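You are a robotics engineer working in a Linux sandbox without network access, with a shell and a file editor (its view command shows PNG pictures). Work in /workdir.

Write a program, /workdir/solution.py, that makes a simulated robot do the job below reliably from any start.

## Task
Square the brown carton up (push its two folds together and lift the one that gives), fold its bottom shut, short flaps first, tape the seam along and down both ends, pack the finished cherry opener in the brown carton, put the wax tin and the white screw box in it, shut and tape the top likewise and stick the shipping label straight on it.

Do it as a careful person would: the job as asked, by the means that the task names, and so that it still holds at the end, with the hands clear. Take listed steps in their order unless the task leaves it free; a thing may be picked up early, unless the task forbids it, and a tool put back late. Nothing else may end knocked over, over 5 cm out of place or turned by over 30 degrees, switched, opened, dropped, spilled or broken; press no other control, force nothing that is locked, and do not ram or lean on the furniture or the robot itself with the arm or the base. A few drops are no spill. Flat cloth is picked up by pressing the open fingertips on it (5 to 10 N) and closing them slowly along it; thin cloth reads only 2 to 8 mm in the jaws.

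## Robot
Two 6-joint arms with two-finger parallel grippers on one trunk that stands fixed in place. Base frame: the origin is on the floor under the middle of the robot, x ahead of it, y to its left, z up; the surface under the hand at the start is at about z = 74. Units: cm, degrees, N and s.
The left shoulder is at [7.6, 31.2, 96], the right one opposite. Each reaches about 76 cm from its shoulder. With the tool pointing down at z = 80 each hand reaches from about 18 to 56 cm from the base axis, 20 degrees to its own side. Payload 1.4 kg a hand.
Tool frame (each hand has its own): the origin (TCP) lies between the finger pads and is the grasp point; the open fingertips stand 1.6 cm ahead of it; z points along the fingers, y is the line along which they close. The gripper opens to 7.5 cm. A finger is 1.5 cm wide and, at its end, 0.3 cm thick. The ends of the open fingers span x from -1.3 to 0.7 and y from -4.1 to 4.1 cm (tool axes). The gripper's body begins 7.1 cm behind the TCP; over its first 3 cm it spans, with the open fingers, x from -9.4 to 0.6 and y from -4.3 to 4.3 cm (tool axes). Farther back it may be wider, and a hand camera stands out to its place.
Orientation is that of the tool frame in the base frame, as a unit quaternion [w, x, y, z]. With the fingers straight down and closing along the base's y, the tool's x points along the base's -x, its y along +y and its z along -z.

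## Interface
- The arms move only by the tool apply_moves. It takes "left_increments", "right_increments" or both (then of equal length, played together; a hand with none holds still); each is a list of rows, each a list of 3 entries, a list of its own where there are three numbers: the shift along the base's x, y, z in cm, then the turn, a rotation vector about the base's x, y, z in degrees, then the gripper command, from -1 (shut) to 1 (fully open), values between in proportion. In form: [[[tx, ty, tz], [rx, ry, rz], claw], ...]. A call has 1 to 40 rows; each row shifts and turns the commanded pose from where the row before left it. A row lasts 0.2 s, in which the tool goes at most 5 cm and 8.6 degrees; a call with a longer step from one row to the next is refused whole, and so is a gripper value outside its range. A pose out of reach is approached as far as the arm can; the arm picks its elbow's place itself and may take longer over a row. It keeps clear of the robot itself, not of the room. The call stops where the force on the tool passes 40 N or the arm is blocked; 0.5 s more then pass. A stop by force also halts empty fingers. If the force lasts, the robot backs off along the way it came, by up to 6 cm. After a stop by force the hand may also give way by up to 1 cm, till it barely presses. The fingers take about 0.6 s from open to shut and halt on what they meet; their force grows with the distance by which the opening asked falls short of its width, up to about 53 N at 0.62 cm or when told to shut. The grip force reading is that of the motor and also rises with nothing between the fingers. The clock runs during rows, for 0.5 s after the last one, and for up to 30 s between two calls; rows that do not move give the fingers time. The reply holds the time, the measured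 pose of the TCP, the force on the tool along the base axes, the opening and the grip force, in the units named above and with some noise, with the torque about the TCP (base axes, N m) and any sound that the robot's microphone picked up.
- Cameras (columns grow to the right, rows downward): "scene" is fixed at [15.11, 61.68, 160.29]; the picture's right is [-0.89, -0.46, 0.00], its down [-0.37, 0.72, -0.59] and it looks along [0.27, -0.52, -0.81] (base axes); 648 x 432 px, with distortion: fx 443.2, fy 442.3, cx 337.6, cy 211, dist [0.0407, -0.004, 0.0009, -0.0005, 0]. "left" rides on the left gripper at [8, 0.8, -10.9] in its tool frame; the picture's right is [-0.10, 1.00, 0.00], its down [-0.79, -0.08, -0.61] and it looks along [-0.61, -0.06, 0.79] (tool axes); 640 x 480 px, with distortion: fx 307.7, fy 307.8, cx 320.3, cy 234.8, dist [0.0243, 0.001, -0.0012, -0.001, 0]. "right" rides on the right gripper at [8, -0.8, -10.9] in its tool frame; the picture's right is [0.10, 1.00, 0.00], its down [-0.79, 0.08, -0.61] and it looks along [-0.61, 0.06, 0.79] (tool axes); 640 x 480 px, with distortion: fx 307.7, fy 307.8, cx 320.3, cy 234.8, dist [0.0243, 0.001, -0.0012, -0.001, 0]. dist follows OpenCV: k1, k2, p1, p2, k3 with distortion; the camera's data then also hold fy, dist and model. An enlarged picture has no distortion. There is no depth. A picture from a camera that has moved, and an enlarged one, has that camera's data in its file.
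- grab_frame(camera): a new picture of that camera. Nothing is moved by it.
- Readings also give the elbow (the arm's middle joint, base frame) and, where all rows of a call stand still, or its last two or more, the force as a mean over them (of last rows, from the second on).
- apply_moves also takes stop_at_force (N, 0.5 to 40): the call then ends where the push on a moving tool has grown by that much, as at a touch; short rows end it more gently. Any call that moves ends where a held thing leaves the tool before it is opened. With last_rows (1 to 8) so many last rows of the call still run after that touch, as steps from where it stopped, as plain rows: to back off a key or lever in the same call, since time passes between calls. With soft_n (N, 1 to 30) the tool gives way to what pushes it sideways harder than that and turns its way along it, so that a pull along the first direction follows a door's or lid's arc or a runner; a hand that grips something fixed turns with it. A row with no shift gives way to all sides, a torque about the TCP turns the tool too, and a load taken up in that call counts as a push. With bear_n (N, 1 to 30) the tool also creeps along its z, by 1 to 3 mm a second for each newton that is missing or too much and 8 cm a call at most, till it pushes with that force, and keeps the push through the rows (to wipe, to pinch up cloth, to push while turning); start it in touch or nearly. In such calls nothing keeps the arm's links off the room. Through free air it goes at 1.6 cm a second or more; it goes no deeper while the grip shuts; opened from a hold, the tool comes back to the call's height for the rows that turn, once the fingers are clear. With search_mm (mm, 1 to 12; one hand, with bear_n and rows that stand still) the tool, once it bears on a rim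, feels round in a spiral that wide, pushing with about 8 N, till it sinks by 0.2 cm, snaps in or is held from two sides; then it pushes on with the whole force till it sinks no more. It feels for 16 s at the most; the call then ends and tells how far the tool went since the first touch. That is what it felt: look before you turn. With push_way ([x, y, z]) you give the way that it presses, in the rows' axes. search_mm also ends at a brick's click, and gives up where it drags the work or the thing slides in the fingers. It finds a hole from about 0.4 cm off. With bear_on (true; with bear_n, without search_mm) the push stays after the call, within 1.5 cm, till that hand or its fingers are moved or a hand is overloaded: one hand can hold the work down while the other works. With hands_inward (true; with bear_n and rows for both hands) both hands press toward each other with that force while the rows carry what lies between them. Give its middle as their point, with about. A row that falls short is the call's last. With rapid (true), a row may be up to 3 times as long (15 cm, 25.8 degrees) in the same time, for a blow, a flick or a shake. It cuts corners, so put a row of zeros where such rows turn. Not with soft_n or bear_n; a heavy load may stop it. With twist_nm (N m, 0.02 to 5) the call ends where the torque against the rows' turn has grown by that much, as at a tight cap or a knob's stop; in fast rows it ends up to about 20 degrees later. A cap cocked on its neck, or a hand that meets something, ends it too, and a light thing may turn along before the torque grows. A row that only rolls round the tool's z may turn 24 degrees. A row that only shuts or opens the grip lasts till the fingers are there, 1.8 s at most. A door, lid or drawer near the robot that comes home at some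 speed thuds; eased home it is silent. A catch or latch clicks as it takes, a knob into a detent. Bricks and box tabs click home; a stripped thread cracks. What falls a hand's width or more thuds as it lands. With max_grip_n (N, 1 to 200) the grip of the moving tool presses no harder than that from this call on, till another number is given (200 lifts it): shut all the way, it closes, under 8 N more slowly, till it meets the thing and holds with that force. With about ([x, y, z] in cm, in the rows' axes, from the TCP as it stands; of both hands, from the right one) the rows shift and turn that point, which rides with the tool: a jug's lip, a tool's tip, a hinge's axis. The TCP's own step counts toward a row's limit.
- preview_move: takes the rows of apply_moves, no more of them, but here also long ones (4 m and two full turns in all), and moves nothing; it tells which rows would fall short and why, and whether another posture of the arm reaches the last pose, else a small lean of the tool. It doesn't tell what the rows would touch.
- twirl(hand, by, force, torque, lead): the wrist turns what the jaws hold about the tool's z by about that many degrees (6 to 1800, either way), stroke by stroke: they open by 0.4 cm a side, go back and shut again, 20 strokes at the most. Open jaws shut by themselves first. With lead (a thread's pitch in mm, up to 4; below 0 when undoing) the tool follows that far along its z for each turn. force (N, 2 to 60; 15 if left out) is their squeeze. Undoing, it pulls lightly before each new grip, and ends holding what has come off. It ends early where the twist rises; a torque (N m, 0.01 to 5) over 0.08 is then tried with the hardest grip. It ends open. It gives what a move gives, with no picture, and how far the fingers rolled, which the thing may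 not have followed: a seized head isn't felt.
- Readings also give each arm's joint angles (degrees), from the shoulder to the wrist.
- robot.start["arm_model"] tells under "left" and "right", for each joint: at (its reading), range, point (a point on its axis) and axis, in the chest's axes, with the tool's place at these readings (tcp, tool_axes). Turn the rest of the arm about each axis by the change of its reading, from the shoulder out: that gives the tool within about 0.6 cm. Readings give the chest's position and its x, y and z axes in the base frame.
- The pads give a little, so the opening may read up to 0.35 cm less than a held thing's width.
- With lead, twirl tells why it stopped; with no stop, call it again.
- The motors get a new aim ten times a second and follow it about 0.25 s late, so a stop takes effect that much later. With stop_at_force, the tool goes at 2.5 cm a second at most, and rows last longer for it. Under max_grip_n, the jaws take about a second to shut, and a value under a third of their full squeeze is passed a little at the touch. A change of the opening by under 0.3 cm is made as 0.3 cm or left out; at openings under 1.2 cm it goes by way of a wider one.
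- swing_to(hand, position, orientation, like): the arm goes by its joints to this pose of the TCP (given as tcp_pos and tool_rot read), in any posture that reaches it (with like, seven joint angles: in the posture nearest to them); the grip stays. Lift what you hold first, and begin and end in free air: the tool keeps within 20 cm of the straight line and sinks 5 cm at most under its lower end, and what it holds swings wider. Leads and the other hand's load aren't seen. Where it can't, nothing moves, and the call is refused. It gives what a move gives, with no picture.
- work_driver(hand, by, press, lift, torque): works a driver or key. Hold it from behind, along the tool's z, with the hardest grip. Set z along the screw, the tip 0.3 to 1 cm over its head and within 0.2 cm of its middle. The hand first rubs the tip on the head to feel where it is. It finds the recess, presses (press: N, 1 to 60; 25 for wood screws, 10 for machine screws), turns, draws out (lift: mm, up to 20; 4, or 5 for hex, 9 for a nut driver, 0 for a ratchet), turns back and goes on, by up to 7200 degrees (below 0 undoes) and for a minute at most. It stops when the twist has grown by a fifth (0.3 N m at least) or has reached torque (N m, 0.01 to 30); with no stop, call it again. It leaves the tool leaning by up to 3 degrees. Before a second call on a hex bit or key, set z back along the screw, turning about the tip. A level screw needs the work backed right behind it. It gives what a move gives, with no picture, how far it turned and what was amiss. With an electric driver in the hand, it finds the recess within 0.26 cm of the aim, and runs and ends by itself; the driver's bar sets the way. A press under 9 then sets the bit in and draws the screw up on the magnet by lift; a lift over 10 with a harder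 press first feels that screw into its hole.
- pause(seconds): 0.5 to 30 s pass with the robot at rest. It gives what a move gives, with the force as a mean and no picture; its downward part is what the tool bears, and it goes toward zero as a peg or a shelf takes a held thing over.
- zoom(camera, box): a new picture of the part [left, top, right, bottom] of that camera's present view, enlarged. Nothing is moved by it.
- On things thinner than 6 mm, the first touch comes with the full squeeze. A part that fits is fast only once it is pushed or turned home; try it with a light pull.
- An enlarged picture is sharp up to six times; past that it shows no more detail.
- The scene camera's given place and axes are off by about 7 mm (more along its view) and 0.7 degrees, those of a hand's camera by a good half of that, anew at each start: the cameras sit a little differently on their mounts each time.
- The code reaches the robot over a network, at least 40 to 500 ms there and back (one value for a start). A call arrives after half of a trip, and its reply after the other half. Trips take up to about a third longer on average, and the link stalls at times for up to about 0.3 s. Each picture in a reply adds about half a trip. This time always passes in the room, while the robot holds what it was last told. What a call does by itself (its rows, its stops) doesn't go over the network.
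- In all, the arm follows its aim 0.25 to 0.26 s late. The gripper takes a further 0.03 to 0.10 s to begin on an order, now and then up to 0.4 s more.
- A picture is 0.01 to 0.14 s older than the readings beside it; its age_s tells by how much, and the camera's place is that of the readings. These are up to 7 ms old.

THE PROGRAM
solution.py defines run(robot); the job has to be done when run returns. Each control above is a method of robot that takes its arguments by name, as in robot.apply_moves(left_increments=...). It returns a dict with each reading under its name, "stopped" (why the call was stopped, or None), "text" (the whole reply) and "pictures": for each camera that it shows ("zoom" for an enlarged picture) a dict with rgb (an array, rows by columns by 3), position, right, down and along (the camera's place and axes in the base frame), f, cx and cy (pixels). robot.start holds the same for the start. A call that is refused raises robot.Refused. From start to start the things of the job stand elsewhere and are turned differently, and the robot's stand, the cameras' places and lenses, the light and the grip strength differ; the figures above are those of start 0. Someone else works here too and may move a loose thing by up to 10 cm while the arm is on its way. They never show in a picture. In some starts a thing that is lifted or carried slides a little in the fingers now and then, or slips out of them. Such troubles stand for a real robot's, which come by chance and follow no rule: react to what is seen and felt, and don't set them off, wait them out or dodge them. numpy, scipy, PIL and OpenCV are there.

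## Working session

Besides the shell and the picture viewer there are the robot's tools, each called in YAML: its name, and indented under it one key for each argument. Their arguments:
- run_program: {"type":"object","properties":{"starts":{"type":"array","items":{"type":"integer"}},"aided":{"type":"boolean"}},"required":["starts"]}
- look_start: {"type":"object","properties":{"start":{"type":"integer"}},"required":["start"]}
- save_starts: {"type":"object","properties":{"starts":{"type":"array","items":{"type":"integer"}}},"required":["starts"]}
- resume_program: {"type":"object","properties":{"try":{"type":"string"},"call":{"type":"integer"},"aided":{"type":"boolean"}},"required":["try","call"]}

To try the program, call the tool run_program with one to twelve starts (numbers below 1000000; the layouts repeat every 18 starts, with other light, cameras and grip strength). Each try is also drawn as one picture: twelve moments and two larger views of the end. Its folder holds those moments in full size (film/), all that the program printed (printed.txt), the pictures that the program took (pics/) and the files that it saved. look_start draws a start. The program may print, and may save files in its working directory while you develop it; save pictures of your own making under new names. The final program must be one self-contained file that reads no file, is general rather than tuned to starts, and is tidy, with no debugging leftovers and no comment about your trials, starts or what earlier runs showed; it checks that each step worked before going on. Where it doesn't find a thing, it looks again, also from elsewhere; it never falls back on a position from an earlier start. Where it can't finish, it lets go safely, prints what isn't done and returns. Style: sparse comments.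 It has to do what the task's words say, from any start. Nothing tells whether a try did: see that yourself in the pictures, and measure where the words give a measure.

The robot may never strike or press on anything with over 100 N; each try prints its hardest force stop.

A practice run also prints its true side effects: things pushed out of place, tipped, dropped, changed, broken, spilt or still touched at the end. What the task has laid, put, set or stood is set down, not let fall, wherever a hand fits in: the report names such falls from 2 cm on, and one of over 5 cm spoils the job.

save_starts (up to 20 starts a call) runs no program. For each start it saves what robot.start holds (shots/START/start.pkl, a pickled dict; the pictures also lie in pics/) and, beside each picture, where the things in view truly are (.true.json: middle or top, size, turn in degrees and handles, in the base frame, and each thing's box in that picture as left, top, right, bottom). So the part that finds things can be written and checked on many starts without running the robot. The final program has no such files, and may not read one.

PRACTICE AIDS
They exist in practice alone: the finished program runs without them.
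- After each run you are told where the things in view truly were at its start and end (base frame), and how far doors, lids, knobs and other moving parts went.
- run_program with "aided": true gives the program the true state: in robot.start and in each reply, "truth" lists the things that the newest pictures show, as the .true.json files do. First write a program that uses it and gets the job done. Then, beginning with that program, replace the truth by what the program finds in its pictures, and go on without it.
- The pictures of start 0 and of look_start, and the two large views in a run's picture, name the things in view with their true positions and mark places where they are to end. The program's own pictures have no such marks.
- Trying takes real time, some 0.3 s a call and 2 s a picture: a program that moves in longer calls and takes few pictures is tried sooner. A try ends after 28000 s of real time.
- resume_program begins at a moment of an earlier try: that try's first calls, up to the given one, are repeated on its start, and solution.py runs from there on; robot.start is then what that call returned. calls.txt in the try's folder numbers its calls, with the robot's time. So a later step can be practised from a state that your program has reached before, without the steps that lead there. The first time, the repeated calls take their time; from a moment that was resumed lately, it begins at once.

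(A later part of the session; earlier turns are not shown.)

run_program:
  starts: [288,290,291,293,294,295,296,298,301,302,303,304]

```text
start 288: the program ran to its end; ended at 1653 s after 770 calls; force stops 0; side effects: none; picture: runs/115_start288/film.png
truly, at the start (base frame, cm): brown carton middle [45.0, -1.6, 74.2], turned -88.0 degrees; finished cherry opener middle [47.4, 23.9, 76.0], turned 175.0 degrees; brown carton inside top [39.5, -1.8, 82.6], turned -88.0 degrees; wax tin middle [67.5, 18.0, 75.1], turned 78.0 degrees; white screw box middle [69.8, 29.1, 75.0], turned -77.0 degrees; shipping label middle [68.4, -42.1, 81.5], turned -106.0 degrees; brown carton back bottom flap middle [35.4, -18.5, 75.1], turned to 0.0 degrees (shut 90.0, open 0.0); brown carton front bottom flap middle [34.7, -2.0, 74.2], turned to 0.0 degrees (shut 90.0, open 0.0); brown carton left bottom flap middle [34.8, 4.7, 74.9], turned to 0.0 degrees (shut 90.0, open 0.0); brown carton back wall middle [45.6, -18.1, 75.1], turned to 178.0 degrees (shut 90.0, open 0.0); wax rag middle [58.5, 54.3, 90.1], its own corners [[47.7, 64.8, 90.1], [47.8, 44.1, 90.1], [68.7, 44.1, 90.1], [68.6, 64.9, 90.1]], 100% lying open; brown carton left wall middle [44.7, 5.1, 74.9], turned to 2.0 degrees (shut 90.0, open 0.0); brown carton back top flap middle [55.9, -17.7, 75.1], turned to 0.0 degrees (shut 90.0, open 0.0); brown carton front top flap middle [55.2, -1.2, 74.2], turned to 0.0 degrees (shut 90.0, open 0.0); brown carton left top flap middle [54.6, 5.5, 74.9], turned to 0.0 degrees (shut 90.0, open 0.0)
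truly, at the end (base frame, cm): brown carton middle [48.7, 6.9, 80.2], turned -87.0 degrees; shipping label middle [44.4, 6.9, 86.5], turned 3.0 degrees; brown carton left top flap middle [39.7, 17.5, 85.5], turned to 95.6 degrees (shut 90.0, open 0.0); brown carton right top flap middle [40.8, -4.5, 85.4], turned to 97.6 degrees (shut 90.0, open 0.0); brown carton left wall middle [39.5, 21.6, 80.2], turned to 90.2 degrees (shut 90.0, open 0.0); brown carton right wall middle [41.0, -8.7, 80.2], turned to 90.2 degrees (shut 90.0, open 0.0); wax rag middle [58.5, 54.3, 90.1], its own corners [[47.7, 64.8, 90.1], [47.8, 44.1, 90.1], [68.7, 44.1, 90.1], [68.6, 64.9, 90.1]], 100% lying open; brown carton back top flap middle [36.0, 6.3, 86.3], turned to 90.2 degrees (shut 90.0, open 0.0); brown carton front top flap middle [44.5, 6.6, 86.3], turned to 90.6 degrees (shut 90.0, open 0.0); blue tape gun middle [45.8, -47.0, 76.9], turned 10.0 degrees
truly, parts that move: brown carton back bottom flap turns from 90 (shut) to 0 (open) degrees: 0 at the start, 0 to 90.7 on the way, 90 at the end; brown carton front bottom flap turns from 90 (shut) to 0 (open) degrees: 0 at the start, 0 to 90.7 on the way, 90 at the end; brown carton left bottom flap turns from 90 (shut) to 0 (open) degrees: 0 at the start, 0 to 162.1 on the way, 89.7 at the end; brown carton back wall turns from 90 (shut) to 0 (open) degrees: 178 at the start, 45 to 178 on the way, 89.8 at the end; brown carton left wall turns from 90 (shut) to 0 (open) degrees: 2 at the start, 2 to 135 on the way, 90.2 at the end; brown carton back top flap turns from 90 (shut) to 0 (open) degrees: 0 at the start, -0.3 to 90.6 on the way, 90.2 at the end; brown carton front top flap turns from 90 (shut) to 0 (open) degrees: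 0 at the start, -1.3 to 90.7 on the way, 90.6 at the end; brown carton left top flap turns from 90 (shut) to 0 (open) degrees: 0 at the start, 0 to 157.4 on the way, 95.6 at the end

start 290: the program ran to its end; ended at 1587 s after 727 calls; force stops 0; side effects: none; picture: runs/115_start290/film.png
truly, at the start (base frame, cm): brown carton middle [46.1, 2.9, 74.2], turned -97.0 degrees; finished cherry opener middle [41.7, 31.9, 76.0], turned -177.0 degrees; brown carton inside top [40.7, 3.6, 82.6], turned -97.0 degrees; wax tin middle [60.8, 27.0, 75.1], turned -13.0 degrees; white screw box middle [72.6, 36.7, 75.0], turned -45.0 degrees; shipping label middle [76.4, -35.1, 81.5], turned -105.0 degrees; brown carton back bottom flap middle [33.8, -12.1, 75.1], turned to 0.0 degrees (shut 90.0, open 0.0); brown carton front bottom flap middle [36.0, 4.2, 74.2], turned to 0.0 degrees (shut 90.0, open 0.0); brown carton back wall middle [44.0, -13.5, 75.1], turned to 178.0 degrees (shut 90.0, open 0.0); brown carton left bottom flap middle [37.2, 10.9, 74.9], turned to 0.0 degrees (shut 90.0, open 0.0); brown carton left wall middle [47.0, 9.6, 74.9], turned to 2.0 degrees (shut 90.0, open 0.0); brown carton back top flap middle [54.2, -14.8, 75.1], turned to 0.0 degrees (shut 90.0, open 0.0); wax rag middle [58.5, 64.3, 90.1], its own corners [[47.7, 74.8, 90.1], [47.8, 54.1, 90.1], [68.7, 54.1, 90.1], [68.6, 74.9, 90.1]], 100% lying open; brown carton front top flap middle [56.3, 1.5, 74.2], turned to 0.0 degrees (shut 90.0, open 0.0); brown carton left top flap middle [56.8, 8.3, 74.9], turned to 0.0 degrees (shut 90.0, open 0.0); blue tape gun middle [45.4, -37.6, 76.9], turned 10.0 degrees
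truly, at the end (base frame, cm): brown carton middle [50.4, 3.8, 80.2], turned -90.0 degrees; shipping label middle [46.1, 3.9, 86.5], turned 0.0 degrees; brown carton left top flap middle [42.0, 14.8, 85.5], turned to 95.7 degrees (shut 90.0, open 0.0); brown carton right top flap middle [41.9, -7.3, 85.6], turned to 94.5 degrees (shut 90.0, open 0.0); brown carton left wall middle [42.0, 18.9, 80.2], turned to 89.7 degrees (shut 90.0, open 0.0); brown carton right wall middle [41.9, -11.4, 80.2], turned to 89.7 degrees (shut 90.0, open 0.0); blue tape gun middle [47.5, -38.5, 76.9], turned 9.0 degrees; brown carton back top flap middle [37.7, 3.7, 86.3], turned to 90.2 degrees (shut 90.0, open 0.0); brown carton front top flap middle [46.2, 3.8, 86.3], turned to 90.5 degrees (shut 90.0, open 0.0)
truly, parts that move: brown carton back bottom flap turns from 90 (shut) to 0 (open) degrees: 0 at the start, 0 to 90.7 on the way, 90 at the end; brown carton front bottom flap turns from 90 (shut) to 0 (open) degrees: 0 at the start, 0 to 90.7 on the way, 90 at the end; brown carton back wall turns from 90 (shut) to 0 (open) degrees: 178 at the start, 45.5 to 178 on the way, 90.3 at the end; brown carton left bottom flap turns from 90 (shut) to 0 (open) degrees: 0 at the start, 0 to 159.8 on the way, 89.7 at the end; brown carton left wall turns from 90 (shut) to 0 (open) degrees: 2 at the start, 2 to 134.5 on the way, 89.7 at the end; brown carton back top flap turns from 90 (shut) to 0 (open) degrees: 0 at the start, -0.6 to 90.5 on the way, 90.2 at the end; brown carton front top flap turns from 90 (shut) to 0 (open) degrees: 0 at the start, -2 to 90.6 on the way, 90.5 at the end; brown carton left top flap turns from 90 (shut) to 0 (open) degrees: 0 at the start, 0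 to 159.1 on the way, 95.7 at the end

start 291: the program ran to its end; ended at 1479 s after 686 calls; force stops 0; side effects: none; picture: runs/115_start291/film.png
truly, at the start (base frame, cm): brown carton middle [30.9, -8.0, 74.2], turned -78.0 degrees; finished cherry opener middle [32.4, 24.4, 76.0], turned -175.0 degrees; brown carton inside top [25.6, -9.1, 82.6], turned -78.0 degrees; wax tin middle [59.4, 26.0, 75.1], turned 79.0 degrees; white screw box middle [54.5, 17.3, 75.0], turned -101.0 degrees; shipping label middle [55.5, -46.0, 81.5], turned -56.0 degrees; wax rag middle [43.5, 54.3, 90.1], its own corners [[32.7, 64.8, 90.1], [32.8, 44.1, 90.1], [53.7, 44.1, 90.1], [53.6, 64.9, 90.1]], 100% lying open; brown carton back wall middle [34.2, -24.1, 75.1], turned to 178.0 degrees (shut 90.0, open 0.0); brown carton back top flap middle [44.3, -22.0, 75.1], turned to 0.0 degrees (shut 90.0, open 0.0); brown carton back bottom flap middle [24.2, -26.2, 75.1], turned to 0.0 degrees (shut 90.0, open 0.0); brown carton front top flap middle [41.0, -5.9, 74.2], turned to 0.0 degrees (shut 90.0, open 0.0); brown carton front bottom flap middle [20.9, -10.0, 74.2], turned to 0.0 degrees (shut 90.0, open 0.0); brown carton left wall middle [29.6, -1.3, 74.9], turned to 2.0 degrees (shut 90.0, open 0.0); brown carton left top flap middle [39.2, 0.7, 74.9], turned to 0.0 degrees (shut 90.0, open 0.0); leaflet middle [61.2, -13.2, 87.3], turned -90.0 degrees; brown carton left bottom flap middle [19.9, -3.3, 74.9], turned to 0.0 degrees (shut 90.0, open 0.0)
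truly, at the end (base frame, cm): brown carton middle [50.1, 0.0, 80.2], turned -92.0 degrees; shipping label middle [45.8, -0.5, 86.5], turned -1.0 degrees; wax rag middle [43.5, 54.3, 90.1], its own corners [[32.7, 64.8, 90.1], [32.8, 44.1, 90.1], [53.7, 44.1, 90.1], [53.6, 64.9, 90.1]], 100% lying open; brown carton right top flap middle [41.1, -11.0, 85.5], turned to 95.6 degrees (shut 90.0, open 0.0); glue bottle middle [66.8, 47.0, 98.7], turned -90.0 degrees; brown carton left top flap middle [42.1, 11.0, 85.6], turned to 94.8 degrees (shut 90.0, open 0.0); brown carton right wall middle [41.1, -15.2, 80.2], turned to 88.0 degrees (shut 90.0, open 0.0); brown carton left wall middle [42.1, 15.1, 80.2], turned to 88.0 degrees (shut 90.0, open 0.0); ball-nose bit middle [63.8, 56.3, 94.1], turned 0.0 degrees; blue tape gun middle [30.1, -45.0, 76.9], turned 10.0 degrees; brown carton back top flap middle [37.4, -0.2, 86.3], turned to 90.1 degrees (shut 90.0, open 0.0); brown carton front top flap middle [45.9, 0.1, 86.3], turned to 90.4 degrees (shut 90.0, open 0.0); bit block middle [63.8, 57.5, 91.5], turned -90.0 degrees
truly, parts that move: brown carton back wall turns from 90 (shut) to 0 (open) degrees: 178 at the start, 46 to 178 on the way, 92 at the end; brown carton back top flap turns from 90 (shut) to 0 (open) degrees: 0 at the start, -0.1 to 90.4 on the way, 90.1 at the end; brown carton back bottom flap turns from 90 (shut) to 0 (open) degrees: 0 at the start, 0 to 90.5 on the way, 90 at the end; brown carton front top flap turns from 90 (shut) to 0 (open) degrees: 0 at the start, -1.3 to 90.4 on the way, 90.4 at the end; brown carton front bottom flap turns from 90 (shut) to 0 (open) degrees: 0 at the start, 0 to 90.5 on the way, 90 at the end; brown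 carton left wall turns from 90 (shut) to 0 (open) degrees: 2 at the start, 2 to 134 on the way, 88 at the end; brown carton left top flap turns from 90 (shut) to 0 (open) degrees: 0 at the start, 0 to 157.7 on the way, 94.8 at the end; brown carton left bottom flap turns from 90 (shut) to 0 (open) degrees: 0 at the start, 0 to 160.9 on the way, 89.7 at the end

start 293: the program ran to its end; ended at 1471 s after 735 calls; force stops 2, the hardest at 46 N; side effects: tape gun is still touched; picture: runs/115_start293/film.png
truly, at the start (base frame, cm): brown carton middle [47.1, 11.8, 74.2], turned -93.0 degrees; finished cherry opener middle [43.7, 41.6, 76.0], turned -179.0 degrees; brown carton inside top [41.6, 12.0, 82.6], turned -93.0 degrees; wax tin middle [68.8, 29.9, 75.1], turned 39.0 degrees; white screw box middle [76.6, 39.2, 75.0], turned -104.0 degrees; shipping label middle [76.1, -29.7, 81.5], turned -125.0 degrees; brown carton back bottom flap middle [36.0, -4.2, 75.1], turned to 0.0 degrees (shut 90.0, open 0.0); brown carton back wall middle [46.3, -4.7, 75.1], turned to 178.0 degrees (shut 90.0, open 0.0); brown carton front bottom flap middle [36.8, 12.3, 74.2], turned to 0.0 degrees (shut 90.0, open 0.0); brown carton left bottom flap middle [37.5, 19.0, 74.9], turned to 0.0 degrees (shut 90.0, open 0.0); brown carton back top flap middle [56.5, -5.2, 75.1], turned to 0.0 degrees (shut 90.0, open 0.0); brown carton left wall middle [47.4, 18.5, 74.9], turned to 2.0 degrees (shut 90.0, open 0.0); blue tape gun middle [45.4, -32.6, 76.9], turned 10.0 degrees; brown carton front top flap middle [57.3, 11.3, 74.2], turned to 0.0 degrees (shut 90.0, open 0.0); wax rag middle [58.5, 69.3, 90.1], its own corners [[47.7, 79.8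, 90.1], [47.8, 59.1, 90.1], [68.7, 59.1, 90.1], [68.6, 79.9, 90.1]], 100% lying open; brown carton left top flap middle [57.3, 18.0, 74.9], turned to 0.0 degrees (shut 90.0, open 0.0)
truly, at the end (base frame, cm): brown carton middle [50.6, 4.4, 80.2], turned -90.0 degrees; finished cherry opener middle [42.2, 3.6, 76.8], turned 91.0 degrees; shipping label middle [76.1, -29.7, 81.5], turned -125.0 degrees; blue tape gun middle [36.6, -29.4, 116.8], turned -4.0 degrees; brown carton right top flap middle [42.2, -6.7, 85.5], turned to 95.2 degrees (shut 90.0, open 0.0); brown carton left top flap middle [42.1, 15.3, 85.5], turned to 95.2 degrees (shut 90.0, open 0.0); brown carton back top flap middle [37.1, 4.3, 88.8], turned to 53.5 degrees (shut 90.0, open 0.0); brown carton front top flap middle [47.2, 4.3, 88.8], turned to 53.5 degrees (shut 90.0, open 0.0); brown carton left wall middle [42.1, 19.5, 80.2], turned to 89.8 degrees (shut 90.0, open 0.0)
truly, parts that move: brown carton back bottom flap turns from 90 (shut) to 0 (open) degrees: 0 at the start, 0 to 90.7 on the way, 90 at the end; brown carton back wall turns from 90 (shut) to 0 (open) degrees: 178 at the start, 45 to 178 on the way, 90.2 at the end; brown carton front bottom flap turns from 90 (shut) to 0 (open) degrees: 0 at the start, 0 to 90.8 on the way, 90 at the end; brown carton left bottom flap turns from 90 (shut) to 0 (open) degrees: 0 at the start, 0 to 162.3 on the way, 89.7 at the end; brown carton back top flap turns from 90 (shut) to 0 (open) degrees: 0 at the start, -0.2 to 90.6 on the way, 53.5 at the end; brown carton left wall turns from 90 (shut) to 0 (open) degrees: 2 at the start, 2 to 135 on the way, 89.8 at the end; brown carton front top flap turns from 90 (shut) to 0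 (open) degrees: 0 at the start, -1 to 90.6 on the way, 53.5 at the end; brown carton left top flap turns from 90 (shut) to 0 (open) degrees: 0 at the start, 0 to 158.5 on the way, 95.2 at the end
Stopped: the right hand meets something. Not done: tape the top; stick the label on; put the tape gun back.

start 294: the program ran to its end; ended at 1648 s after 717 calls; force stops 0; side effects: none; picture: runs/115_start294/film.png
truly, at the start (base frame, cm): brown carton middle [40.5, 1.7, 74.2], turned -81.0 degrees; finished cherry opener middle [37.4, 37.4, 76.0], turned 177.0 degrees; brown carton inside top [35.1, 0.9, 82.6], turned -81.0 degrees; wax tin middle [57.4, 32.2, 75.1], turned -9.0 degrees; white screw box middle [70.4, 26.8, 75.0], turned -30.0 degrees; shipping label middle [63.6, -37.0, 81.5], turned -98.0 degrees; brown carton front bottom flap middle [30.3, 0.2, 74.2], turned to 0.0 degrees (shut 90.0, open 0.0); brown carton back bottom flap middle [32.8, -16.1, 75.1], turned to 0.0 degrees (shut 90.0, open 0.0); brown carton left bottom flap middle [29.7, 6.9, 74.9], turned to 0.0 degrees (shut 90.0, open 0.0); brown carton back wall middle [42.9, -14.6, 75.1], turned to 178.0 degrees (shut 90.0, open 0.0); brown carton left wall middle [39.5, 8.4, 74.9], turned to 2.0 degrees (shut 90.0, open 0.0); brown carton front top flap middle [50.6, 3.2, 74.2], turned to 0.0 degrees (shut 90.0, open 0.0); brown carton back top flap middle [53.1, -13.1, 75.1], turned to 0.0 degrees (shut 90.0, open 0.0); brown carton left top flap middle [49.2, 9.8, 74.9], turned to 0.0 degrees (shut 90.0, open 0.0); blue tape gun middle [40.4, -37.6, 76.9], turned 10.0 degrees; leaflet middle [69.1, -3.5, 87.3], turned -83.0 degrees
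truly, at the end (base frame, cm): brown carton middle [51.3, 5.2, 80.2], turned -89.0 degrees; shipping label middle [47.4, 4.8, 86.5], turned -1.0 degrees; brown carton left top flap middle [42.7, 16.0, 85.4], turned to 97.1 degrees (shut 90.0, open 0.0); brown carton right top flap middle [43.0, -6.0, 85.6], turned to 94.6 degrees (shut 90.0, open 0.0); brown carton left wall middle [42.6, 20.1, 80.2], turned to 89.1 degrees (shut 90.0, open 0.0); blue tape gun middle [40.2, -37.6, 76.9], turned 9.0 degrees; brown carton right wall middle [43.2, -10.2, 80.2], turned to 89.1 degrees (shut 90.0, open 0.0); brown carton back top flap middle [38.6, 4.8, 86.3], turned to 90.3 degrees (shut 90.0, open 0.0); wax rag middle [53.5, 64.3, 90.1], its own corners [[42.7, 74.8, 90.1], [42.8, 54.1, 90.1], [63.7, 54.1, 90.1], [63.6, 74.9, 90.1]], 100% lying open; brown carton front top flap middle [47.1, 5.2, 86.3], turned to 90.6 degrees (shut 90.0, open 0.0)
truly, parts that move: brown carton front bottom flap turns from 90 (shut) to 0 (open) degrees: 0 at the start, 0 to 90.6 on the way, 90 at the end; brown carton back bottom flap turns from 90 (shut) to 0 (open) degrees: 0 at the start, 0 to 90.6 on the way, 90 at the end; brown carton left bottom flap turns from 90 (shut) to 0 (open) degrees: 0 at the start, 0 to 158.6 on the way, 89.7 at the end; brown carton back wall turns from 90 (shut) to 0 (open) degrees: 178 at the start, 46.1 to 178 on the way, 90.9 at the end; brown carton left wall turns from 90 (shut) to 0 (open) degrees: 2 at the start, 2 to 133.9 on the way, 89.1 at the end; brown carton front top flap turns from 90 (shut) to 0 (open) degrees: 0 at the start, -2.9 to 90.6 on the way, 90.6 at the end; brown carton back top flap turns from 90 (shut) to 0 (open) degrees: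 0 at the start, -0.5 to 90.5 on the way, 90.3 at the end; brown carton left top flap turns from 90 (shut) to 0 (open) degrees: 0 at the start, 0 to 161.1 on the way, 97.1 at the end

start 295: the program ran to its end; ended at 1607 s after 748 calls; force stops 0; side effects: none; picture: runs/115_start295/film.png
truly, at the start (base frame, cm): brown carton middle [34.5, 2.2, 74.2], turned -90.0 degrees; finished cherry opener middle [41.8, 31.8, 76.0], turned -2.0 degrees; brown carton inside top [29.0, 2.2, 82.6], turned -90.0 degrees; wax tin middle [61.6, 25.1, 75.1], turned -37.0 degrees; white screw box middle [54.1, -5.9, 75.0], turned 114.0 degrees; shipping label middle [59.5, -39.0, 81.5], turned -90.0 degrees; brown carton back wall middle [34.5, -14.2, 75.1], turned to 178.0 degrees (shut 90.0, open 0.0); brown carton left wall middle [34.5, 9.0, 74.9], turned to 2.0 degrees (shut 90.0, open 0.0); brown carton back bottom flap middle [24.2, -14.2, 75.1], turned to 0.0 degrees (shut 90.0, open 0.0); brown carton left bottom flap middle [24.6, 9.0, 74.9], turned to 0.0 degrees (shut 90.0, open 0.0); brown carton back top flap middle [44.8, -14.2, 75.1], turned to 0.0 degrees (shut 90.0, open 0.0); brown carton front bottom flap middle [24.2, 2.2, 74.2], turned to 0.0 degrees (shut 90.0, open 0.0); brown carton left top flap middle [44.4, 9.0, 74.9], turned to 0.0 degrees (shut 90.0, open 0.0); brown carton front top flap middle [44.8, 2.2, 74.2], turned to 0.0 degrees (shut 90.0, open 0.0); blue tape gun middle [35.4, -42.6, 76.9], turned 10.0 degrees; leaflet middle [67.9, -7.0, 87.3], turned -90.0 degrees
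truly, at the end (base frame, cm): brown carton middle [51.7, 4.3, 80.2], turned -89.0 degrees; finished cherry opener middle [43.8, 3.9, 76.8], turned -89.0 degrees; white screw box middle [43.9, 6.3, 77.6], turned 84.0 degrees; shipping label middle [59.5, -39.0, 81.5], turned -90.0 degrees; brown carton left top flap middle [43.0, 15.2, 85.7], turned to 93.3 degrees (shut 90.0, open 0.0); brown carton right top flap middle [43.5, -6.8, 86.1], turned to 87.9 degrees (shut 90.0, open 0.0); blue tape gun middle [28.7, 43.8, 77.7], turned -25.0 degrees; wax rag middle [48.5, 59.3, 90.1], its own corners [[37.7, 69.8, 90.1], [37.8, 49.1, 90.1], [58.7, 49.1, 90.1], [58.6, 69.9, 90.1]], 100% lying open; brown carton left wall middle [43.0, 19.4, 80.2], turned to 90.6 degrees (shut 90.0, open 0.0); brown carton right wall middle [43.5, -10.9, 80.2], turned to 90.6 degrees (shut 90.0, open 0.0); brown carton back top flap middle [38.2, 4.3, 88.8], turned to 53.2 degrees (shut 90.0, open 0.0); brown carton front top flap middle [48.3, 4.2, 88.8], turned to 53.3 degrees (shut 90.0, open 0.0)
truly, parts that move: brown carton back wall turns from 90 (shut) to 0 (open) degrees: 178 at the start, 47.4 to 178 on the way, 89.4 at the end; brown carton left wall turns from 90 (shut) to 0 (open) degrees: 2 at the start, 2 to 132.6 on the way, 90.6 at the end; brown carton back bottom flap turns from 90 (shut) to 0 (open) degrees: 0 at the start, 0 to 90.5 on the way, 90 at the end; brown carton left bottom flap turns from 90 (shut) to 0 (open) degrees: 0 at the start, 0 to 159.2 on the way, 89.7 at the end; brown carton back top flap turns from 90 (shut) to 0 (open) degrees: 0 at the start, 0 to 90.3 on the way, 53.2 at the end; brown carton front bottom flap turns from 90 (shut) to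 0 (open) degrees: 0 at the start, 0 to 90.5 on the way, 90 at the end; brown carton left top flap turns from 90 (shut) to 0 (open) degrees: 0 at the start, 0 to 155.2 on the way, 93.3 at the end; brown carton front top flap turns from 90 (shut) to 0 (open) degrees: 0 at the start, -1.3 to 90.3 on the way, 53.3 at the end
Stopped: the gun was not found. Not done: tape the top; stick the label on; put the tape gun back.

start 296: the program ran to its end; ended at 1676 s after 740 calls; force stops 0; side effects: none; picture: runs/115_start296/film.png
truly, at the start (base frame, cm): brown carton middle [31.0, 2.0, 74.2], turned -86.0 degrees; finished cherry opener middle [29.5, 33.7, 76.0], turned 179.0 degrees; brown carton inside top [25.6, 1.6, 82.6], turned -86.0 degrees; wax tin middle [57.7, 39.3, 75.1], turned -120.0 degrees; white screw box middle [52.1, 27.1, 75.0], turned 43.0 degrees; shipping label middle [61.6, -34.7, 81.5], turned -93.0 degrees; wax rag middle [43.5, 64.3, 90.1], its own corners [[32.7, 74.8, 90.1], [32.8, 54.1, 90.1], [53.7, 54.1, 90.1], [53.6, 74.9, 90.1]], 100% lying open; brown carton back wall middle [32.3, -14.4, 75.1], turned to 178.0 degrees (shut 90.0, open 0.0); brown carton back bottom flap middle [22.1, -15.2, 75.1], turned to 0.0 degrees (shut 90.0, open 0.0); brown carton front bottom flap middle [20.8, 1.2, 74.2], turned to 0.0 degrees (shut 90.0, open 0.0); brown carton left wall middle [30.5, 8.8, 74.9], turned to 2.0 degrees (shut 90.0, open 0.0); brown carton left bottom flap middle [20.7, 8.0, 74.9], turned to 0.0 degrees (shut 90.0, open 0.0); brown carton back top flap middle [42.5, -13.6, 75.1], turned to 0.0 degrees (shut 90.0, open 0.0); brown carton front top flap middle [41.2, 2.8, 74.2], turned to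 0.0 degrees (shut 90.0, open 0.0); brown carton left top flap middle [40.3, 9.5, 74.9], turned to 0.0 degrees (shut 90.0, open 0.0); leaflet middle [58.8, -2.3, 87.3], turned -85.0 degrees
truly, at the end (base frame, cm): brown carton middle [45.8, 6.1, 80.2], turned -86.0 degrees; shipping label middle [41.5, 3.9, 86.4], turned 4.0 degrees; brown carton left top flap middle [36.6, 16.5, 85.3], turned to 98.5 degrees (shut 90.0, open 0.0); brown carton left wall middle [36.2, 20.6, 80.2], turned to 89.5 degrees (shut 90.0, open 0.0); blue tape gun middle [32.2, -38.2, 76.9], turned 22.0 degrees; wax rag middle [43.5, 64.3, 90.1], its own corners [[32.7, 74.8, 90.1], [32.8, 54.1, 90.1], [53.7, 54.1, 90.1], [53.6, 74.9, 90.1]], 100% lying open; brown carton right wall middle [38.5, -9.7, 80.2], turned to 89.5 degrees (shut 90.0, open 0.0); brown carton front top flap middle [41.6, 5.8, 86.3], turned to 90.7 degrees (shut 90.0, open 0.0); brown carton back top flap middle [33.1, 5.1, 86.3], turned to 90.3 degrees (shut 90.0, open 0.0)
truly, parts that move: brown carton back wall turns from 90 (shut) to 0 (open) degrees: 178 at the start, 48.7 to 178 on the way, 90.5 at the end; brown carton back bottom flap turns from 90 (shut) to 0 (open) degrees: 0 at the start, 0 to 90.7 on the way, 90 at the end; brown carton front bottom flap turns from 90 (shut) to 0 (open) degrees: 0 at the start, 0 to 90.6 on the way, 90 at the end; brown carton left wall turns from 90 (shut) to 0 (open) degrees: 2 at the start, 2 to 131.3 on the way, 89.5 at the end; brown carton left bottom flap turns from 90 (shut) to 0 (open) degrees: 0 at the start, 0 to 160.3 on the way, 89.7 at the end; brown carton back top flap turns from 90 (shut) to 0 (open) degrees: 0 at the start, -0.4 to 90.7 on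 the way, 90.3 at the end; brown carton front top flap turns from 90 (shut) to 0 (open) degrees: 0 at the start, -2 to 90.8 on the way, 90.7 at the end; brown carton left top flap turns from 90 (shut) to 0 (open) degrees: 0 at the start, 0 to 162.7 on the way, 98.5 at the end

start 298: the program ran to its end; ended at 1663 s after 736 calls; force stops 0; side effects: none; picture: runs/115_start298/film.png
truly, at the start (base frame, cm): brown carton middle [35.7, -8.3, 74.2], turned -96.0 degrees; finished cherry opener middle [31.1, 21.9, 76.0], turned -179.0 degrees; brown carton inside top [30.3, -7.8, 82.6], turned -96.0 degrees; wax tin middle [50.5, 25.0, 75.1], turned 150.0 degrees; white screw box middle [62.9, 28.1, 75.0], turned 23.0 degrees; shipping label middle [65.0, -45.5, 81.5], turned -81.0 degrees; brown carton back bottom flap middle [23.9, -23.7, 75.1], turned to 0.0 degrees (shut 90.0, open 0.0); brown carton back wall middle [34.1, -24.7, 75.1], turned to 178.0 degrees (shut 90.0, open 0.0); brown carton left wall middle [36.3, -1.6, 74.9], turned to 2.0 degrees (shut 90.0, open 0.0); brown carton front bottom flap middle [25.5, -7.3, 74.2], turned to 0.0 degrees (shut 90.0, open 0.0); brown carton left bottom flap middle [26.5, -0.6, 74.9], turned to 0.0 degrees (shut 90.0, open 0.0); brown carton left top flap middle [46.2, -2.6, 74.9], turned to 0.0 degrees (shut 90.0, open 0.0); brown carton back top flap middle [44.3, -25.7, 75.1], turned to 0.0 degrees (shut 90.0, open 0.0); brown carton front top flap middle [45.9, -9.3, 74.2], turned to 0.0 degrees (shut 90.0, open 0.0); wax rag middle [48.5, 54.3, 90.1], its own corners [[37.7, 64.8, 90.1], [37.8, 44.1, 90.1], [58.7, 44.1, 90.1], [58.6, 64.9, 90.1]], 100% lying open; blue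 tape gun middle [35.4, -47.6, 76.9], turned 10.0 degrees
truly, at the end (base frame, cm): brown carton middle [50.2, -0.4, 80.2], turned -88.0 degrees; shipping label middle [45.9, -0.6, 86.5], turned 2.0 degrees; wax rag middle [48.5, 54.3, 90.1], its own corners [[37.7, 64.8, 90.1], [37.8, 44.1, 90.1], [58.7, 44.1, 90.1], [58.6, 64.9, 90.1]], 100% lying open; brown carton right top flap middle [42.0, -11.9, 85.3], turned to 98.3 degrees (shut 90.0, open 0.0); brown carton left top flap middle [41.5, 10.1, 85.6], turned to 93.7 degrees (shut 90.0, open 0.0); brown carton right wall middle [42.2, -16.1, 80.2], turned to 88.4 degrees (shut 90.0, open 0.0); brown carton left wall middle [41.2, 14.3, 80.2], turned to 88.4 degrees (shut 90.0, open 0.0); brown carton back top flap middle [37.5, -1.3, 86.3], turned to 90.1 degrees (shut 90.0, open 0.0); glue bottle middle [71.8, 47.0, 98.7], turned -90.0 degrees; blue tape gun middle [36.3, -47.0, 76.9], turned 9.0 degrees; brown carton front top flap middle [46.0, -0.6, 86.3], turned to 90.4 degrees (shut 90.0, open 0.0)
truly, parts that move: brown carton back bottom flap turns from 90 (shut) to 0 (open) degrees: 0 at the start, 0 to 90.7 on the way, 90 at the end; brown carton back wall turns from 90 (shut) to 0 (open) degrees: 178 at the start, 47.2 to 178 on the way, 91.6 at the end; brown carton left wall turns from 90 (shut) to 0 (open) degrees: 2 at the start, 2 to 132.8 on the way, 88.4 at the end; brown carton front bottom flap turns from 90 (shut) to 0 (open) degrees: 0 at the start, 0 to 90.6 on the way, 90 at the end; brown carton left bottom flap turns from 90 (shut) to 0 (open) degrees: 0 at the start, 0 to 160.3 on the way, 89.7 at the end; brown carton left top flap turns from 90 (shut) to 0 (open) degrees: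 0 at the start, 0 to 155.6 on the way, 93.7 at the end; brown carton back top flap turns from 90 (shut) to 0 (open) degrees: 0 at the start, -0.9 to 90.6 on the way, 90.1 at the end; brown carton front top flap turns from 90 (shut) to 0 (open) degrees: 0 at the start, -2 to 90.5 on the way, 90.4 at the end

start 301: the program ran to its end; ended at 1675 s after 726 calls; force stops 0; side effects: none; picture: runs/115_start301/film.png
truly, at the start (base frame, cm): brown carton middle [39.5, -2.8, 74.2], turned -90.0 degrees; finished cherry opener middle [39.0, 24.0, 76.0], turned 180.0 degrees; brown carton inside top [34.0, -2.8, 82.6], turned -90.0 degrees; wax tin middle [59.0, 30.3, 75.1], turned 144.0 degrees; white screw box middle [58.9, 0.7, 75.0], turned -70.0 degrees; shipping label middle [64.5, -44.0, 81.5], turned -90.0 degrees; brown carton left bottom flap middle [29.6, 4.0, 74.9], turned to 0.0 degrees (shut 90.0, open 0.0); brown carton back bottom flap middle [29.2, -19.2, 75.1], turned to 0.0 degrees (shut 90.0, open 0.0); brown carton front bottom flap middle [29.2, -2.8, 74.2], turned to 0.0 degrees (shut 90.0, open 0.0); brown carton left wall middle [39.5, 4.0, 74.9], turned to 2.0 degrees (shut 90.0, open 0.0); brown carton back wall middle [39.5, -19.2, 75.1], turned to 178.0 degrees (shut 90.0, open 0.0); brown carton left top flap middle [49.4, 4.0, 74.9], turned to 0.0 degrees (shut 90.0, open 0.0); brown carton back top flap middle [49.8, -19.2, 75.1], turned to 0.0 degrees (shut 90.0, open 0.0); brown carton front top flap middle [49.8, -2.8, 74.2], turned to 0.0 degrees (shut 90.0, open 0.0); blue tape gun middle [40.4, -47.6, 76.9], turned 10.0 degrees; leaflet middle [72.9, -12.0, 87.3], turned -90.0 degrees
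truly, at the end (base frame, cm): brown carton middle [49.2, 0.8, 80.2], turned -85.0 degrees; shipping label middle [45.1, 0.6, 86.5], turned 4.0 degrees; brown carton right top flap middle [41.8, -10.9, 85.3], turned to 97.8 degrees (shut 90.0, open 0.0); wax rag middle [53.5, 54.3, 90.1], its own corners [[42.7, 64.8, 90.1], [42.8, 44.1, 90.1], [63.7, 44.1, 90.1], [63.6, 64.9, 90.1]], 100% lying open; brown carton left top flap middle [39.8, 11.1, 85.6], turned to 95.0 degrees (shut 90.0, open 0.0); brown carton left wall middle [39.4, 15.2, 80.2], turned to 90.4 degrees (shut 90.0, open 0.0); brown carton back top flap middle [36.5, -0.2, 86.3], turned to 90.1 degrees (shut 90.0, open 0.0); brown carton front top flap middle [45.0, 0.4, 86.3], turned to 90.6 degrees (shut 90.0, open 0.0); blue tape gun middle [41.1, -47.1, 76.9], turned 10.0 degrees
truly, parts that move: brown carton left bottom flap turns from 90 (shut) to 0 (open) degrees: 0 at the start, 0 to 160.4 on the way, 89.7 at the end; brown carton back bottom flap turns from 90 (shut) to 0 (open) degrees: 0 at the start, 0 to 90.8 on the way, 90 at the end; brown carton front bottom flap turns from 90 (shut) to 0 (open) degrees: 0 at the start, 0 to 90.7 on the way, 90 at the end; brown carton left wall turns from 90 (shut) to 0 (open) degrees: 2 at the start, 2 to 135 on the way, 90.4 at the end; brown carton back wall turns from 90 (shut) to 0 (open) degrees: 178 at the start, 45 to 178 on the way, 89.6 at the end; brown carton left top flap turns from 90 (shut) to 0 (open) degrees: 0 at the start, 0 to 154.8 on the way, 95 at the end; brown carton back top flap turns from 90 (shut) to 0 (open) degrees: 0 at the start, 0 to 90.5 on the way, 90.1 at the end; brown carton front top flap turns from 90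 (shut) to 0 (open) degrees: 0 at the start, -2.4 to 90.7 on the way, 90.6 at the end

start 302: the program ran to its end; ended at 1709 s after 699 calls; force stops 0; side effects: none; picture: runs/115_start302/film.png
truly, at the start (base frame, cm): brown carton middle [35.8, 0.5, 74.2], turned -96.0 degrees; finished cherry opener middle [40.0, 30.8, 76.0], turned 174.0 degrees; brown carton inside top [30.3, 1.1, 82.6], turned -96.0 degrees; wax tin middle [60.0, 28.8, 75.1], turned -141.0 degrees; white screw box middle [63.5, 18.6, 75.0], turned 111.0 degrees; shipping label middle [63.3, -39.1, 81.5], turned -77.0 degrees; brown carton left bottom flap middle [26.7, 8.3, 74.9], turned to 0.0 degrees (shut 90.0, open 0.0); brown carton left wall middle [36.5, 7.2, 74.9], turned to 2.0 degrees (shut 90.0, open 0.0); brown carton front bottom flap middle [25.6, 1.6, 74.2], turned to 0.0 degrees (shut 90.0, open 0.0); brown carton back bottom flap middle [23.8, -14.8, 75.1], turned to 0.0 degrees (shut 90.0, open 0.0); brown carton left top flap middle [46.3, 6.1, 74.9], turned to 0.0 degrees (shut 90.0, open 0.0); brown carton back wall middle [34.0, -15.9, 75.1], turned to 178.0 degrees (shut 90.0, open 0.0); brown carton front top flap middle [46.0, -0.6, 74.2], turned to 0.0 degrees (shut 90.0, open 0.0); brown carton back top flap middle [44.1, -17.0, 75.1], turned to 0.0 degrees (shut 90.0, open 0.0)
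truly, at the end (base frame, cm): brown carton middle [50.1, 2.5, 80.2], turned -93.0 degrees; shipping label middle [46.0, 2.7, 86.5], turned -5.0 degrees; brown carton left top flap middle [42.3, 13.9, 85.3], turned to 98.2 degrees (shut 90.0, open 0.0); brown carton right top flap middle [41.1, -8.1, 85.6], turned to 94.3 degrees (shut 90.0, open 0.0); brown carton left wall middle [42.4, 18.0, 80.2], turned to 89.1 degrees (shut 90.0, open 0.0); wax rag middle [53.5, 59.3, 90.1], its own corners [[42.7, 69.8, 90.1], [42.8, 49.1, 90.1], [63.7, 49.1, 90.1], [63.6, 69.9, 90.1]], 100% lying open; blue tape gun middle [41.2, -43.0, 76.9], turned 10.0 degrees; brown carton back top flap middle [37.4, 2.9, 86.3], turned to 89.9 degrees (shut 90.0, open 0.0); brown carton front top flap middle [45.9, 2.7, 86.3], turned to 90.6 degrees (shut 90.0, open 0.0)
truly, parts that move: brown carton left bottom flap turns from 90 (shut) to 0 (open) degrees: 0 at the start, 0 to 161.3 on the way, 89.7 at the end; brown carton left wall turns from 90 (shut) to 0 (open) degrees: 2 at the start, 2 to 133.2 on the way, 89.1 at the end; brown carton front bottom flap turns from 90 (shut) to 0 (open) degrees: 0 at the start, 0 to 90.6 on the way, 90 at the end; brown carton back bottom flap turns from 90 (shut) to 0 (open) degrees: 0 at the start, 0 to 90.6 on the way, 90 at the end; brown carton left top flap turns from 90 (shut) to 0 (open) degrees: 0 at the start, 0 to 162.8 on the way, 98.2 at the end; brown carton back wall turns from 90 (shut) to 0 (open) degrees: 178 at the start, 46.8 to 178 on the way, 90.9 at the end; brown carton front top flap turns from 90 (shut) to 0 (open) degrees: 0 at the start, -1.8 to 90.7 on the way, 90.6 at the end; brown carton back top flap turns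 from 90 (shut) to 0 (open) degrees: 0 at the start, 0 to 90.2 on the way, 89.9 at the end

start 303: the program ran to its end; ended at 1908 s after 813 calls; force stops 0; side effects: none; picture: runs/115_start303/film.png
truly, at the start (base frame, cm): brown carton middle [42.2, 10.0, 74.2], turned -89.0 degrees; finished cherry opener middle [44.9, 41.8, 76.0], turned 179.0 degrees; brown carton inside top [36.7, 9.9, 82.6], turned -89.0 degrees; wax tin middle [69.3, 33.3, 75.1], turned 88.0 degrees; white screw box middle [73.8, 41.4, 75.0], turned -51.0 degrees; shipping label middle [69.2, -32.8, 81.5], turned -74.0 degrees; brown carton back bottom flap middle [32.2, -6.6, 75.1], turned to 0.0 degrees (shut 90.0, open 0.0); brown carton back wall middle [42.4, -6.5, 75.1], turned to 178.0 degrees (shut 90.0, open 0.0); brown carton front bottom flap middle [31.9, 9.8, 74.2], turned to 0.0 degrees (shut 90.0, open 0.0); brown carton left bottom flap middle [32.3, 16.6, 74.9], turned to 0.0 degrees (shut 90.0, open 0.0); brown carton left wall middle [42.1, 16.7, 74.9], turned to 2.0 degrees (shut 90.0, open 0.0); brown carton back top flap middle [52.7, -6.4, 75.1], turned to 0.0 degrees (shut 90.0, open 0.0); brown carton left top flap middle [52.0, 16.9, 74.9], turned to 0.0 degrees (shut 90.0, open 0.0); brown carton front top flap middle [52.5, 10.1, 74.2], turned to 0.0 degrees (shut 90.0, open 0.0); blue tape gun middle [45.4, -32.6, 76.9], turned 10.0 degrees
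truly, at the end (base frame, cm): brown carton middle [49.7, 3.5, 80.2], turned -92.0 degrees; shipping label middle [45.4, 3.4, 86.5], turned -4.0 degrees; brown carton left top flap middle [41.7, 14.7, 85.5], turned to 96.2 degrees (shut 90.0, open 0.0); brown carton right top flap middle [40.8, -7.3, 85.6], turned to 93.6 degrees (shut 90.0, open 0.0); brown carton left wall middle [41.7, 18.8, 80.2], turned to 89.0 degrees (shut 90.0, open 0.0); blue tape gun middle [46.5, -33.1, 76.9], turned 10.0 degrees; brown carton back top flap middle [37.0, 3.6, 86.3], turned to 90.0 degrees (shut 90.0, open 0.0); brown carton front top flap middle [45.5, 3.7, 86.3], turned to 90.5 degrees (shut 90.0, open 0.0)
truly, parts that move: brown carton back bottom flap turns from 90 (shut) to 0 (open) degrees: 0 at the start, 0 to 90.6 on the way, 90 at the end; brown carton back wall turns from 90 (shut) to 0 (open) degrees: 178 at the start, 45 to 178 on the way, 91 at the end; brown carton front bottom flap turns from 90 (shut) to 0 (open) degrees: 0 at the start, 0 to 90.7 on the way, 90 at the end; brown carton left bottom flap turns from 90 (shut) to 0 (open) degrees: 0 at the start, 0 to 162 on the way, 89.7 at the end; brown carton left wall turns from 90 (shut) to 0 (open) degrees: 2 at the start, 2 to 135 on the way, 89 at the end; brown carton back top flap turns from 90 (shut) to 0 (open) degrees: 0 at the start, 0 to 90.5 on the way, 90 at the end; brown carton left top flap turns from 90 (shut) to 0 (open) degrees: 0 at the start, 0 to 159.4 on the way, 96.2 at the end; brown carton front top flap turns from 90 (shut) to 0 (open) degrees: 0 at the start, -2.1 to 90.6 on the way, 90.5 at the end

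start 304: the program ran to its end; ended at 1573 s after 709 calls; force stops 0; side effects: none; picture: runs/115_start304/film.png
truly, at the start (base frame, cm): brown carton middle [42.1, 4.2, 74.2], turned -76.0 degrees; finished cherry opener middle [37.1, 37.5, 76.0], turned -179.0 degrees; brown carton inside top [36.8, 2.9, 82.6], turned -76.0 degrees; wax tin middle [67.7, 38.3, 75.1], turned -147.0 degrees; white screw box middle [57.1, 31.0, 75.0], turned 116.0 degrees; shipping label middle [72.0, -35.8, 81.5], turned -66.0 degrees; brown carton back bottom flap middle [36.0, -14.3, 75.1], turned to 0.0 degrees (shut 90.0, open 0.0); brown carton front bottom flap middle [32.1, 1.7, 74.2], turned to 0.0 degrees (shut 90.0, open 0.0); brown carton back wall middle [46.0, -11.8, 75.1], turned to 178.0 degrees (shut 90.0, open 0.0); wax rag middle [53.5, 64.3, 90.1], its own corners [[42.7, 74.8, 90.1], [42.8, 54.1, 90.1], [63.7, 54.1, 90.1], [63.6, 74.9, 90.1]], 100% lying open; brown carton left bottom flap middle [30.9, 8.4, 74.9], turned to 0.0 degrees (shut 90.0, open 0.0); brown carton left wall middle [40.5, 10.8, 74.9], turned to 2.0 degrees (shut 90.0, open 0.0); brown carton back top flap middle [56.0, -9.4, 75.1], turned to 0.0 degrees (shut 90.0, open 0.0); brown carton front top flap middle [52.0, 6.6, 74.2], turned to 0.0 degrees (shut 90.0, open 0.0); blue tape gun middle [40.4, -37.6, 76.9], turned 10.0 degrees; brown carton left top flap middle [50.1, 13.1, 74.9], turned to 0.0 degrees (shut 90.0, open 0.0)
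truly, at the end (base frame, cm): brown carton middle [51.1, 5.1, 80.2], turned -90.0 degrees; shipping label middle [46.9, 4.7, 86.5], turned 0.0 degrees; brown carton left top flap middle [42.7, 15.9, 85.5], turned to 95.5 degrees (shut 90.0, open 0.0); brown carton left wall middle [42.5, 20.1, 80.2], turned to 88.6 degrees (shut 90.0, open 0.0); blue tape gun middle [40.5, -37.8, 76.9], turned 10.0 degrees; wax rag middle [53.5, 64.3, 90.1], its own corners [[42.7, 74.8, 90.1], [42.8, 54.1, 90.1], [63.7, 54.1, 90.1], [63.6, 74.9, 90.1]], 100% lying open; brown carton back top flap middle [38.4, 4.7, 86.3], turned to 90.1 degrees (shut 90.0, open 0.0)
truly, parts that move: brown carton back bottom flap turns from 90 (shut) to 0 (open) degrees: 0 at the start, 0 to 90.6 on the way, 90 at the end; brown carton front bottom flap turns from 90 (shut) to 0 (open) degrees: 0 at the start, 0 to 90.6 on the way, 90 at the end; brown carton back wall turns from 90 (shut) to 0 (open) degrees: 178 at the start, 45 to 178 on the way, 91.4 at the end; brown carton left bottom flap turns from 90 (shut) to 0 (open) degrees: 0 at the start, 0 to 159.5 on the way, 89.7 at the end; brown carton left wall turns from 90 (shut) to 0 (open) degrees: 2 at the start, 2 to 135 on the way, 88.6 at the end; brown carton back top flap turns from 90 (shut) to 0 (open) degrees: 0 at the start, -0.1 to 90.5 on the way, 90.1 at the end; brown carton front top flap turns from 90 (shut) to 0 (open) degrees: 0 at the start, -3 to 90.5 on the way, 90.5 at the end; brown carton left top flap turns from 90 (shut) to 0 (open) degrees: 0 at the start, 0 to 158.5 on the way, 95.5 at the end
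```

```bash
cd /workdir; cat runs/115_start293/printed.txt; tail -25 runs/115_start293/calls.txt | cut -c1-260; echo; cat runs/115_start295/printed.txt; tail -70 runs/115_start295/calls.txt | cut -c1-220
```

```text
Stopped: the right hand meets something. Not done: tape the top; stick the label on; put the tape gun back.
709 1422.8 s apply_moves
710 1423.6 s apply_moves
711 1425.1 s apply_moves
712 1426.7 s apply_moves
713 1429.4 s apply_moves
714 1430.2 s swing_to
715 1431.0 s swing_to
716 1433.9 s apply_moves
717 1435.8 s apply_moves
718 1436.1 s grab_frame
719 1438.0 s apply_moves
720 1438.8 s apply_moves
721 1441.8 s apply_moves
722 1445.7 s apply_moves
723 1448.4 s apply_moves
724 1448.7 s grab_frame
725 1450.6 s apply_moves
726 1451.3 s apply_moves
727 1452.2 s apply_moves
728 1453.7 s apply_moves
729 1461.5 s apply_moves
730 1463.4 s apply_moves
731 1465.2 s apply_moves
732 1469.0 s apply_moves
733 1471.4 s apply_moves

Stopped: the gun was not found. Not done: tape the top; stick the label on; put the tape gun back.
679 1480.4 s apply_moves
680 1480.8 s grab_frame
681 1485.2 s apply_moves
682 1485.6 s grab_frame
683 1489.2 s apply_moves
684 1489.6 s grab_frame
685 1492.3 s apply_moves
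686 1493.1 s swing_to
687 1494.0 s swing_to
688 1495.6 s apply_moves
689 1496.0 s grab_frame
690 1497.6 s apply_moves
691 1498.1 s grab_frame
692 1501.7 s apply_moves
693 1502.1 s grab_frame
694 1506.3 s apply_moves
695 1506.7 s grab_frame
696 1511.6 s apply_moves
697 1512.0 s grab_frame
698 1515.7 s apply_moves
699 1516.1 s grab_frame
700 1520.8 s apply_moves
701 1521.2 s grab_frame
702 1524.8 s apply_moves
703 1525.2 s grab_frame
704 1527.6 s apply_moves
705 1528.5 s swing_to
706 1529.4 s swing_to
707 1530.9 s apply_moves
708 1531.3 s grab_frame
709 1532.9 s apply_moves
710 1533.3 s grab_frame
711 1536.7 s apply_moves
712 1537.2 s grab_frame
713 1541.1 s apply_moves
714 1541.5 s grab_frame
715 1546.2 s apply_moves
716 1546.6 s grab_frame
717 1550.4 s apply_moves
718 1550.8 s grab_frame
719 1554.9 s apply_moves
720 1555.3 s grab_frame
721 1558.8 s apply_moves
722 1559.2 s grab_frame
723 1561.6 s apply_moves
724 1562.5 s swing_to
725 1563.3 s swing_to
726 1565.1 s apply_moves
727 1565.5 s grab_frame
728 1566.9 s apply_moves
729 1567.3 s grab_frame
730 1570.5 s apply_moves
731 1571.0 s grab_frame
732 1575.0 s apply_moves
733 1575.4 s grab_frame
734 1580.0 s apply_moves
735 1580.4 s grab_frame
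736 1583.8 s apply_moves
737 1584.2 s grab_frame
738 1588.4 s apply_moves
739 1588.8 s grab_frame
740 1592.1 s apply_moves
741 1592.6 s grab_frame
742 1594.9 s apply_moves
743 1595.7 s swing_to
744 1596.6 s swing_to
745 1601.2 s apply_moves
746 1605.2 s apply_moves
747 1606.2 s apply_moves
748 1607.3 s apply_moves
```

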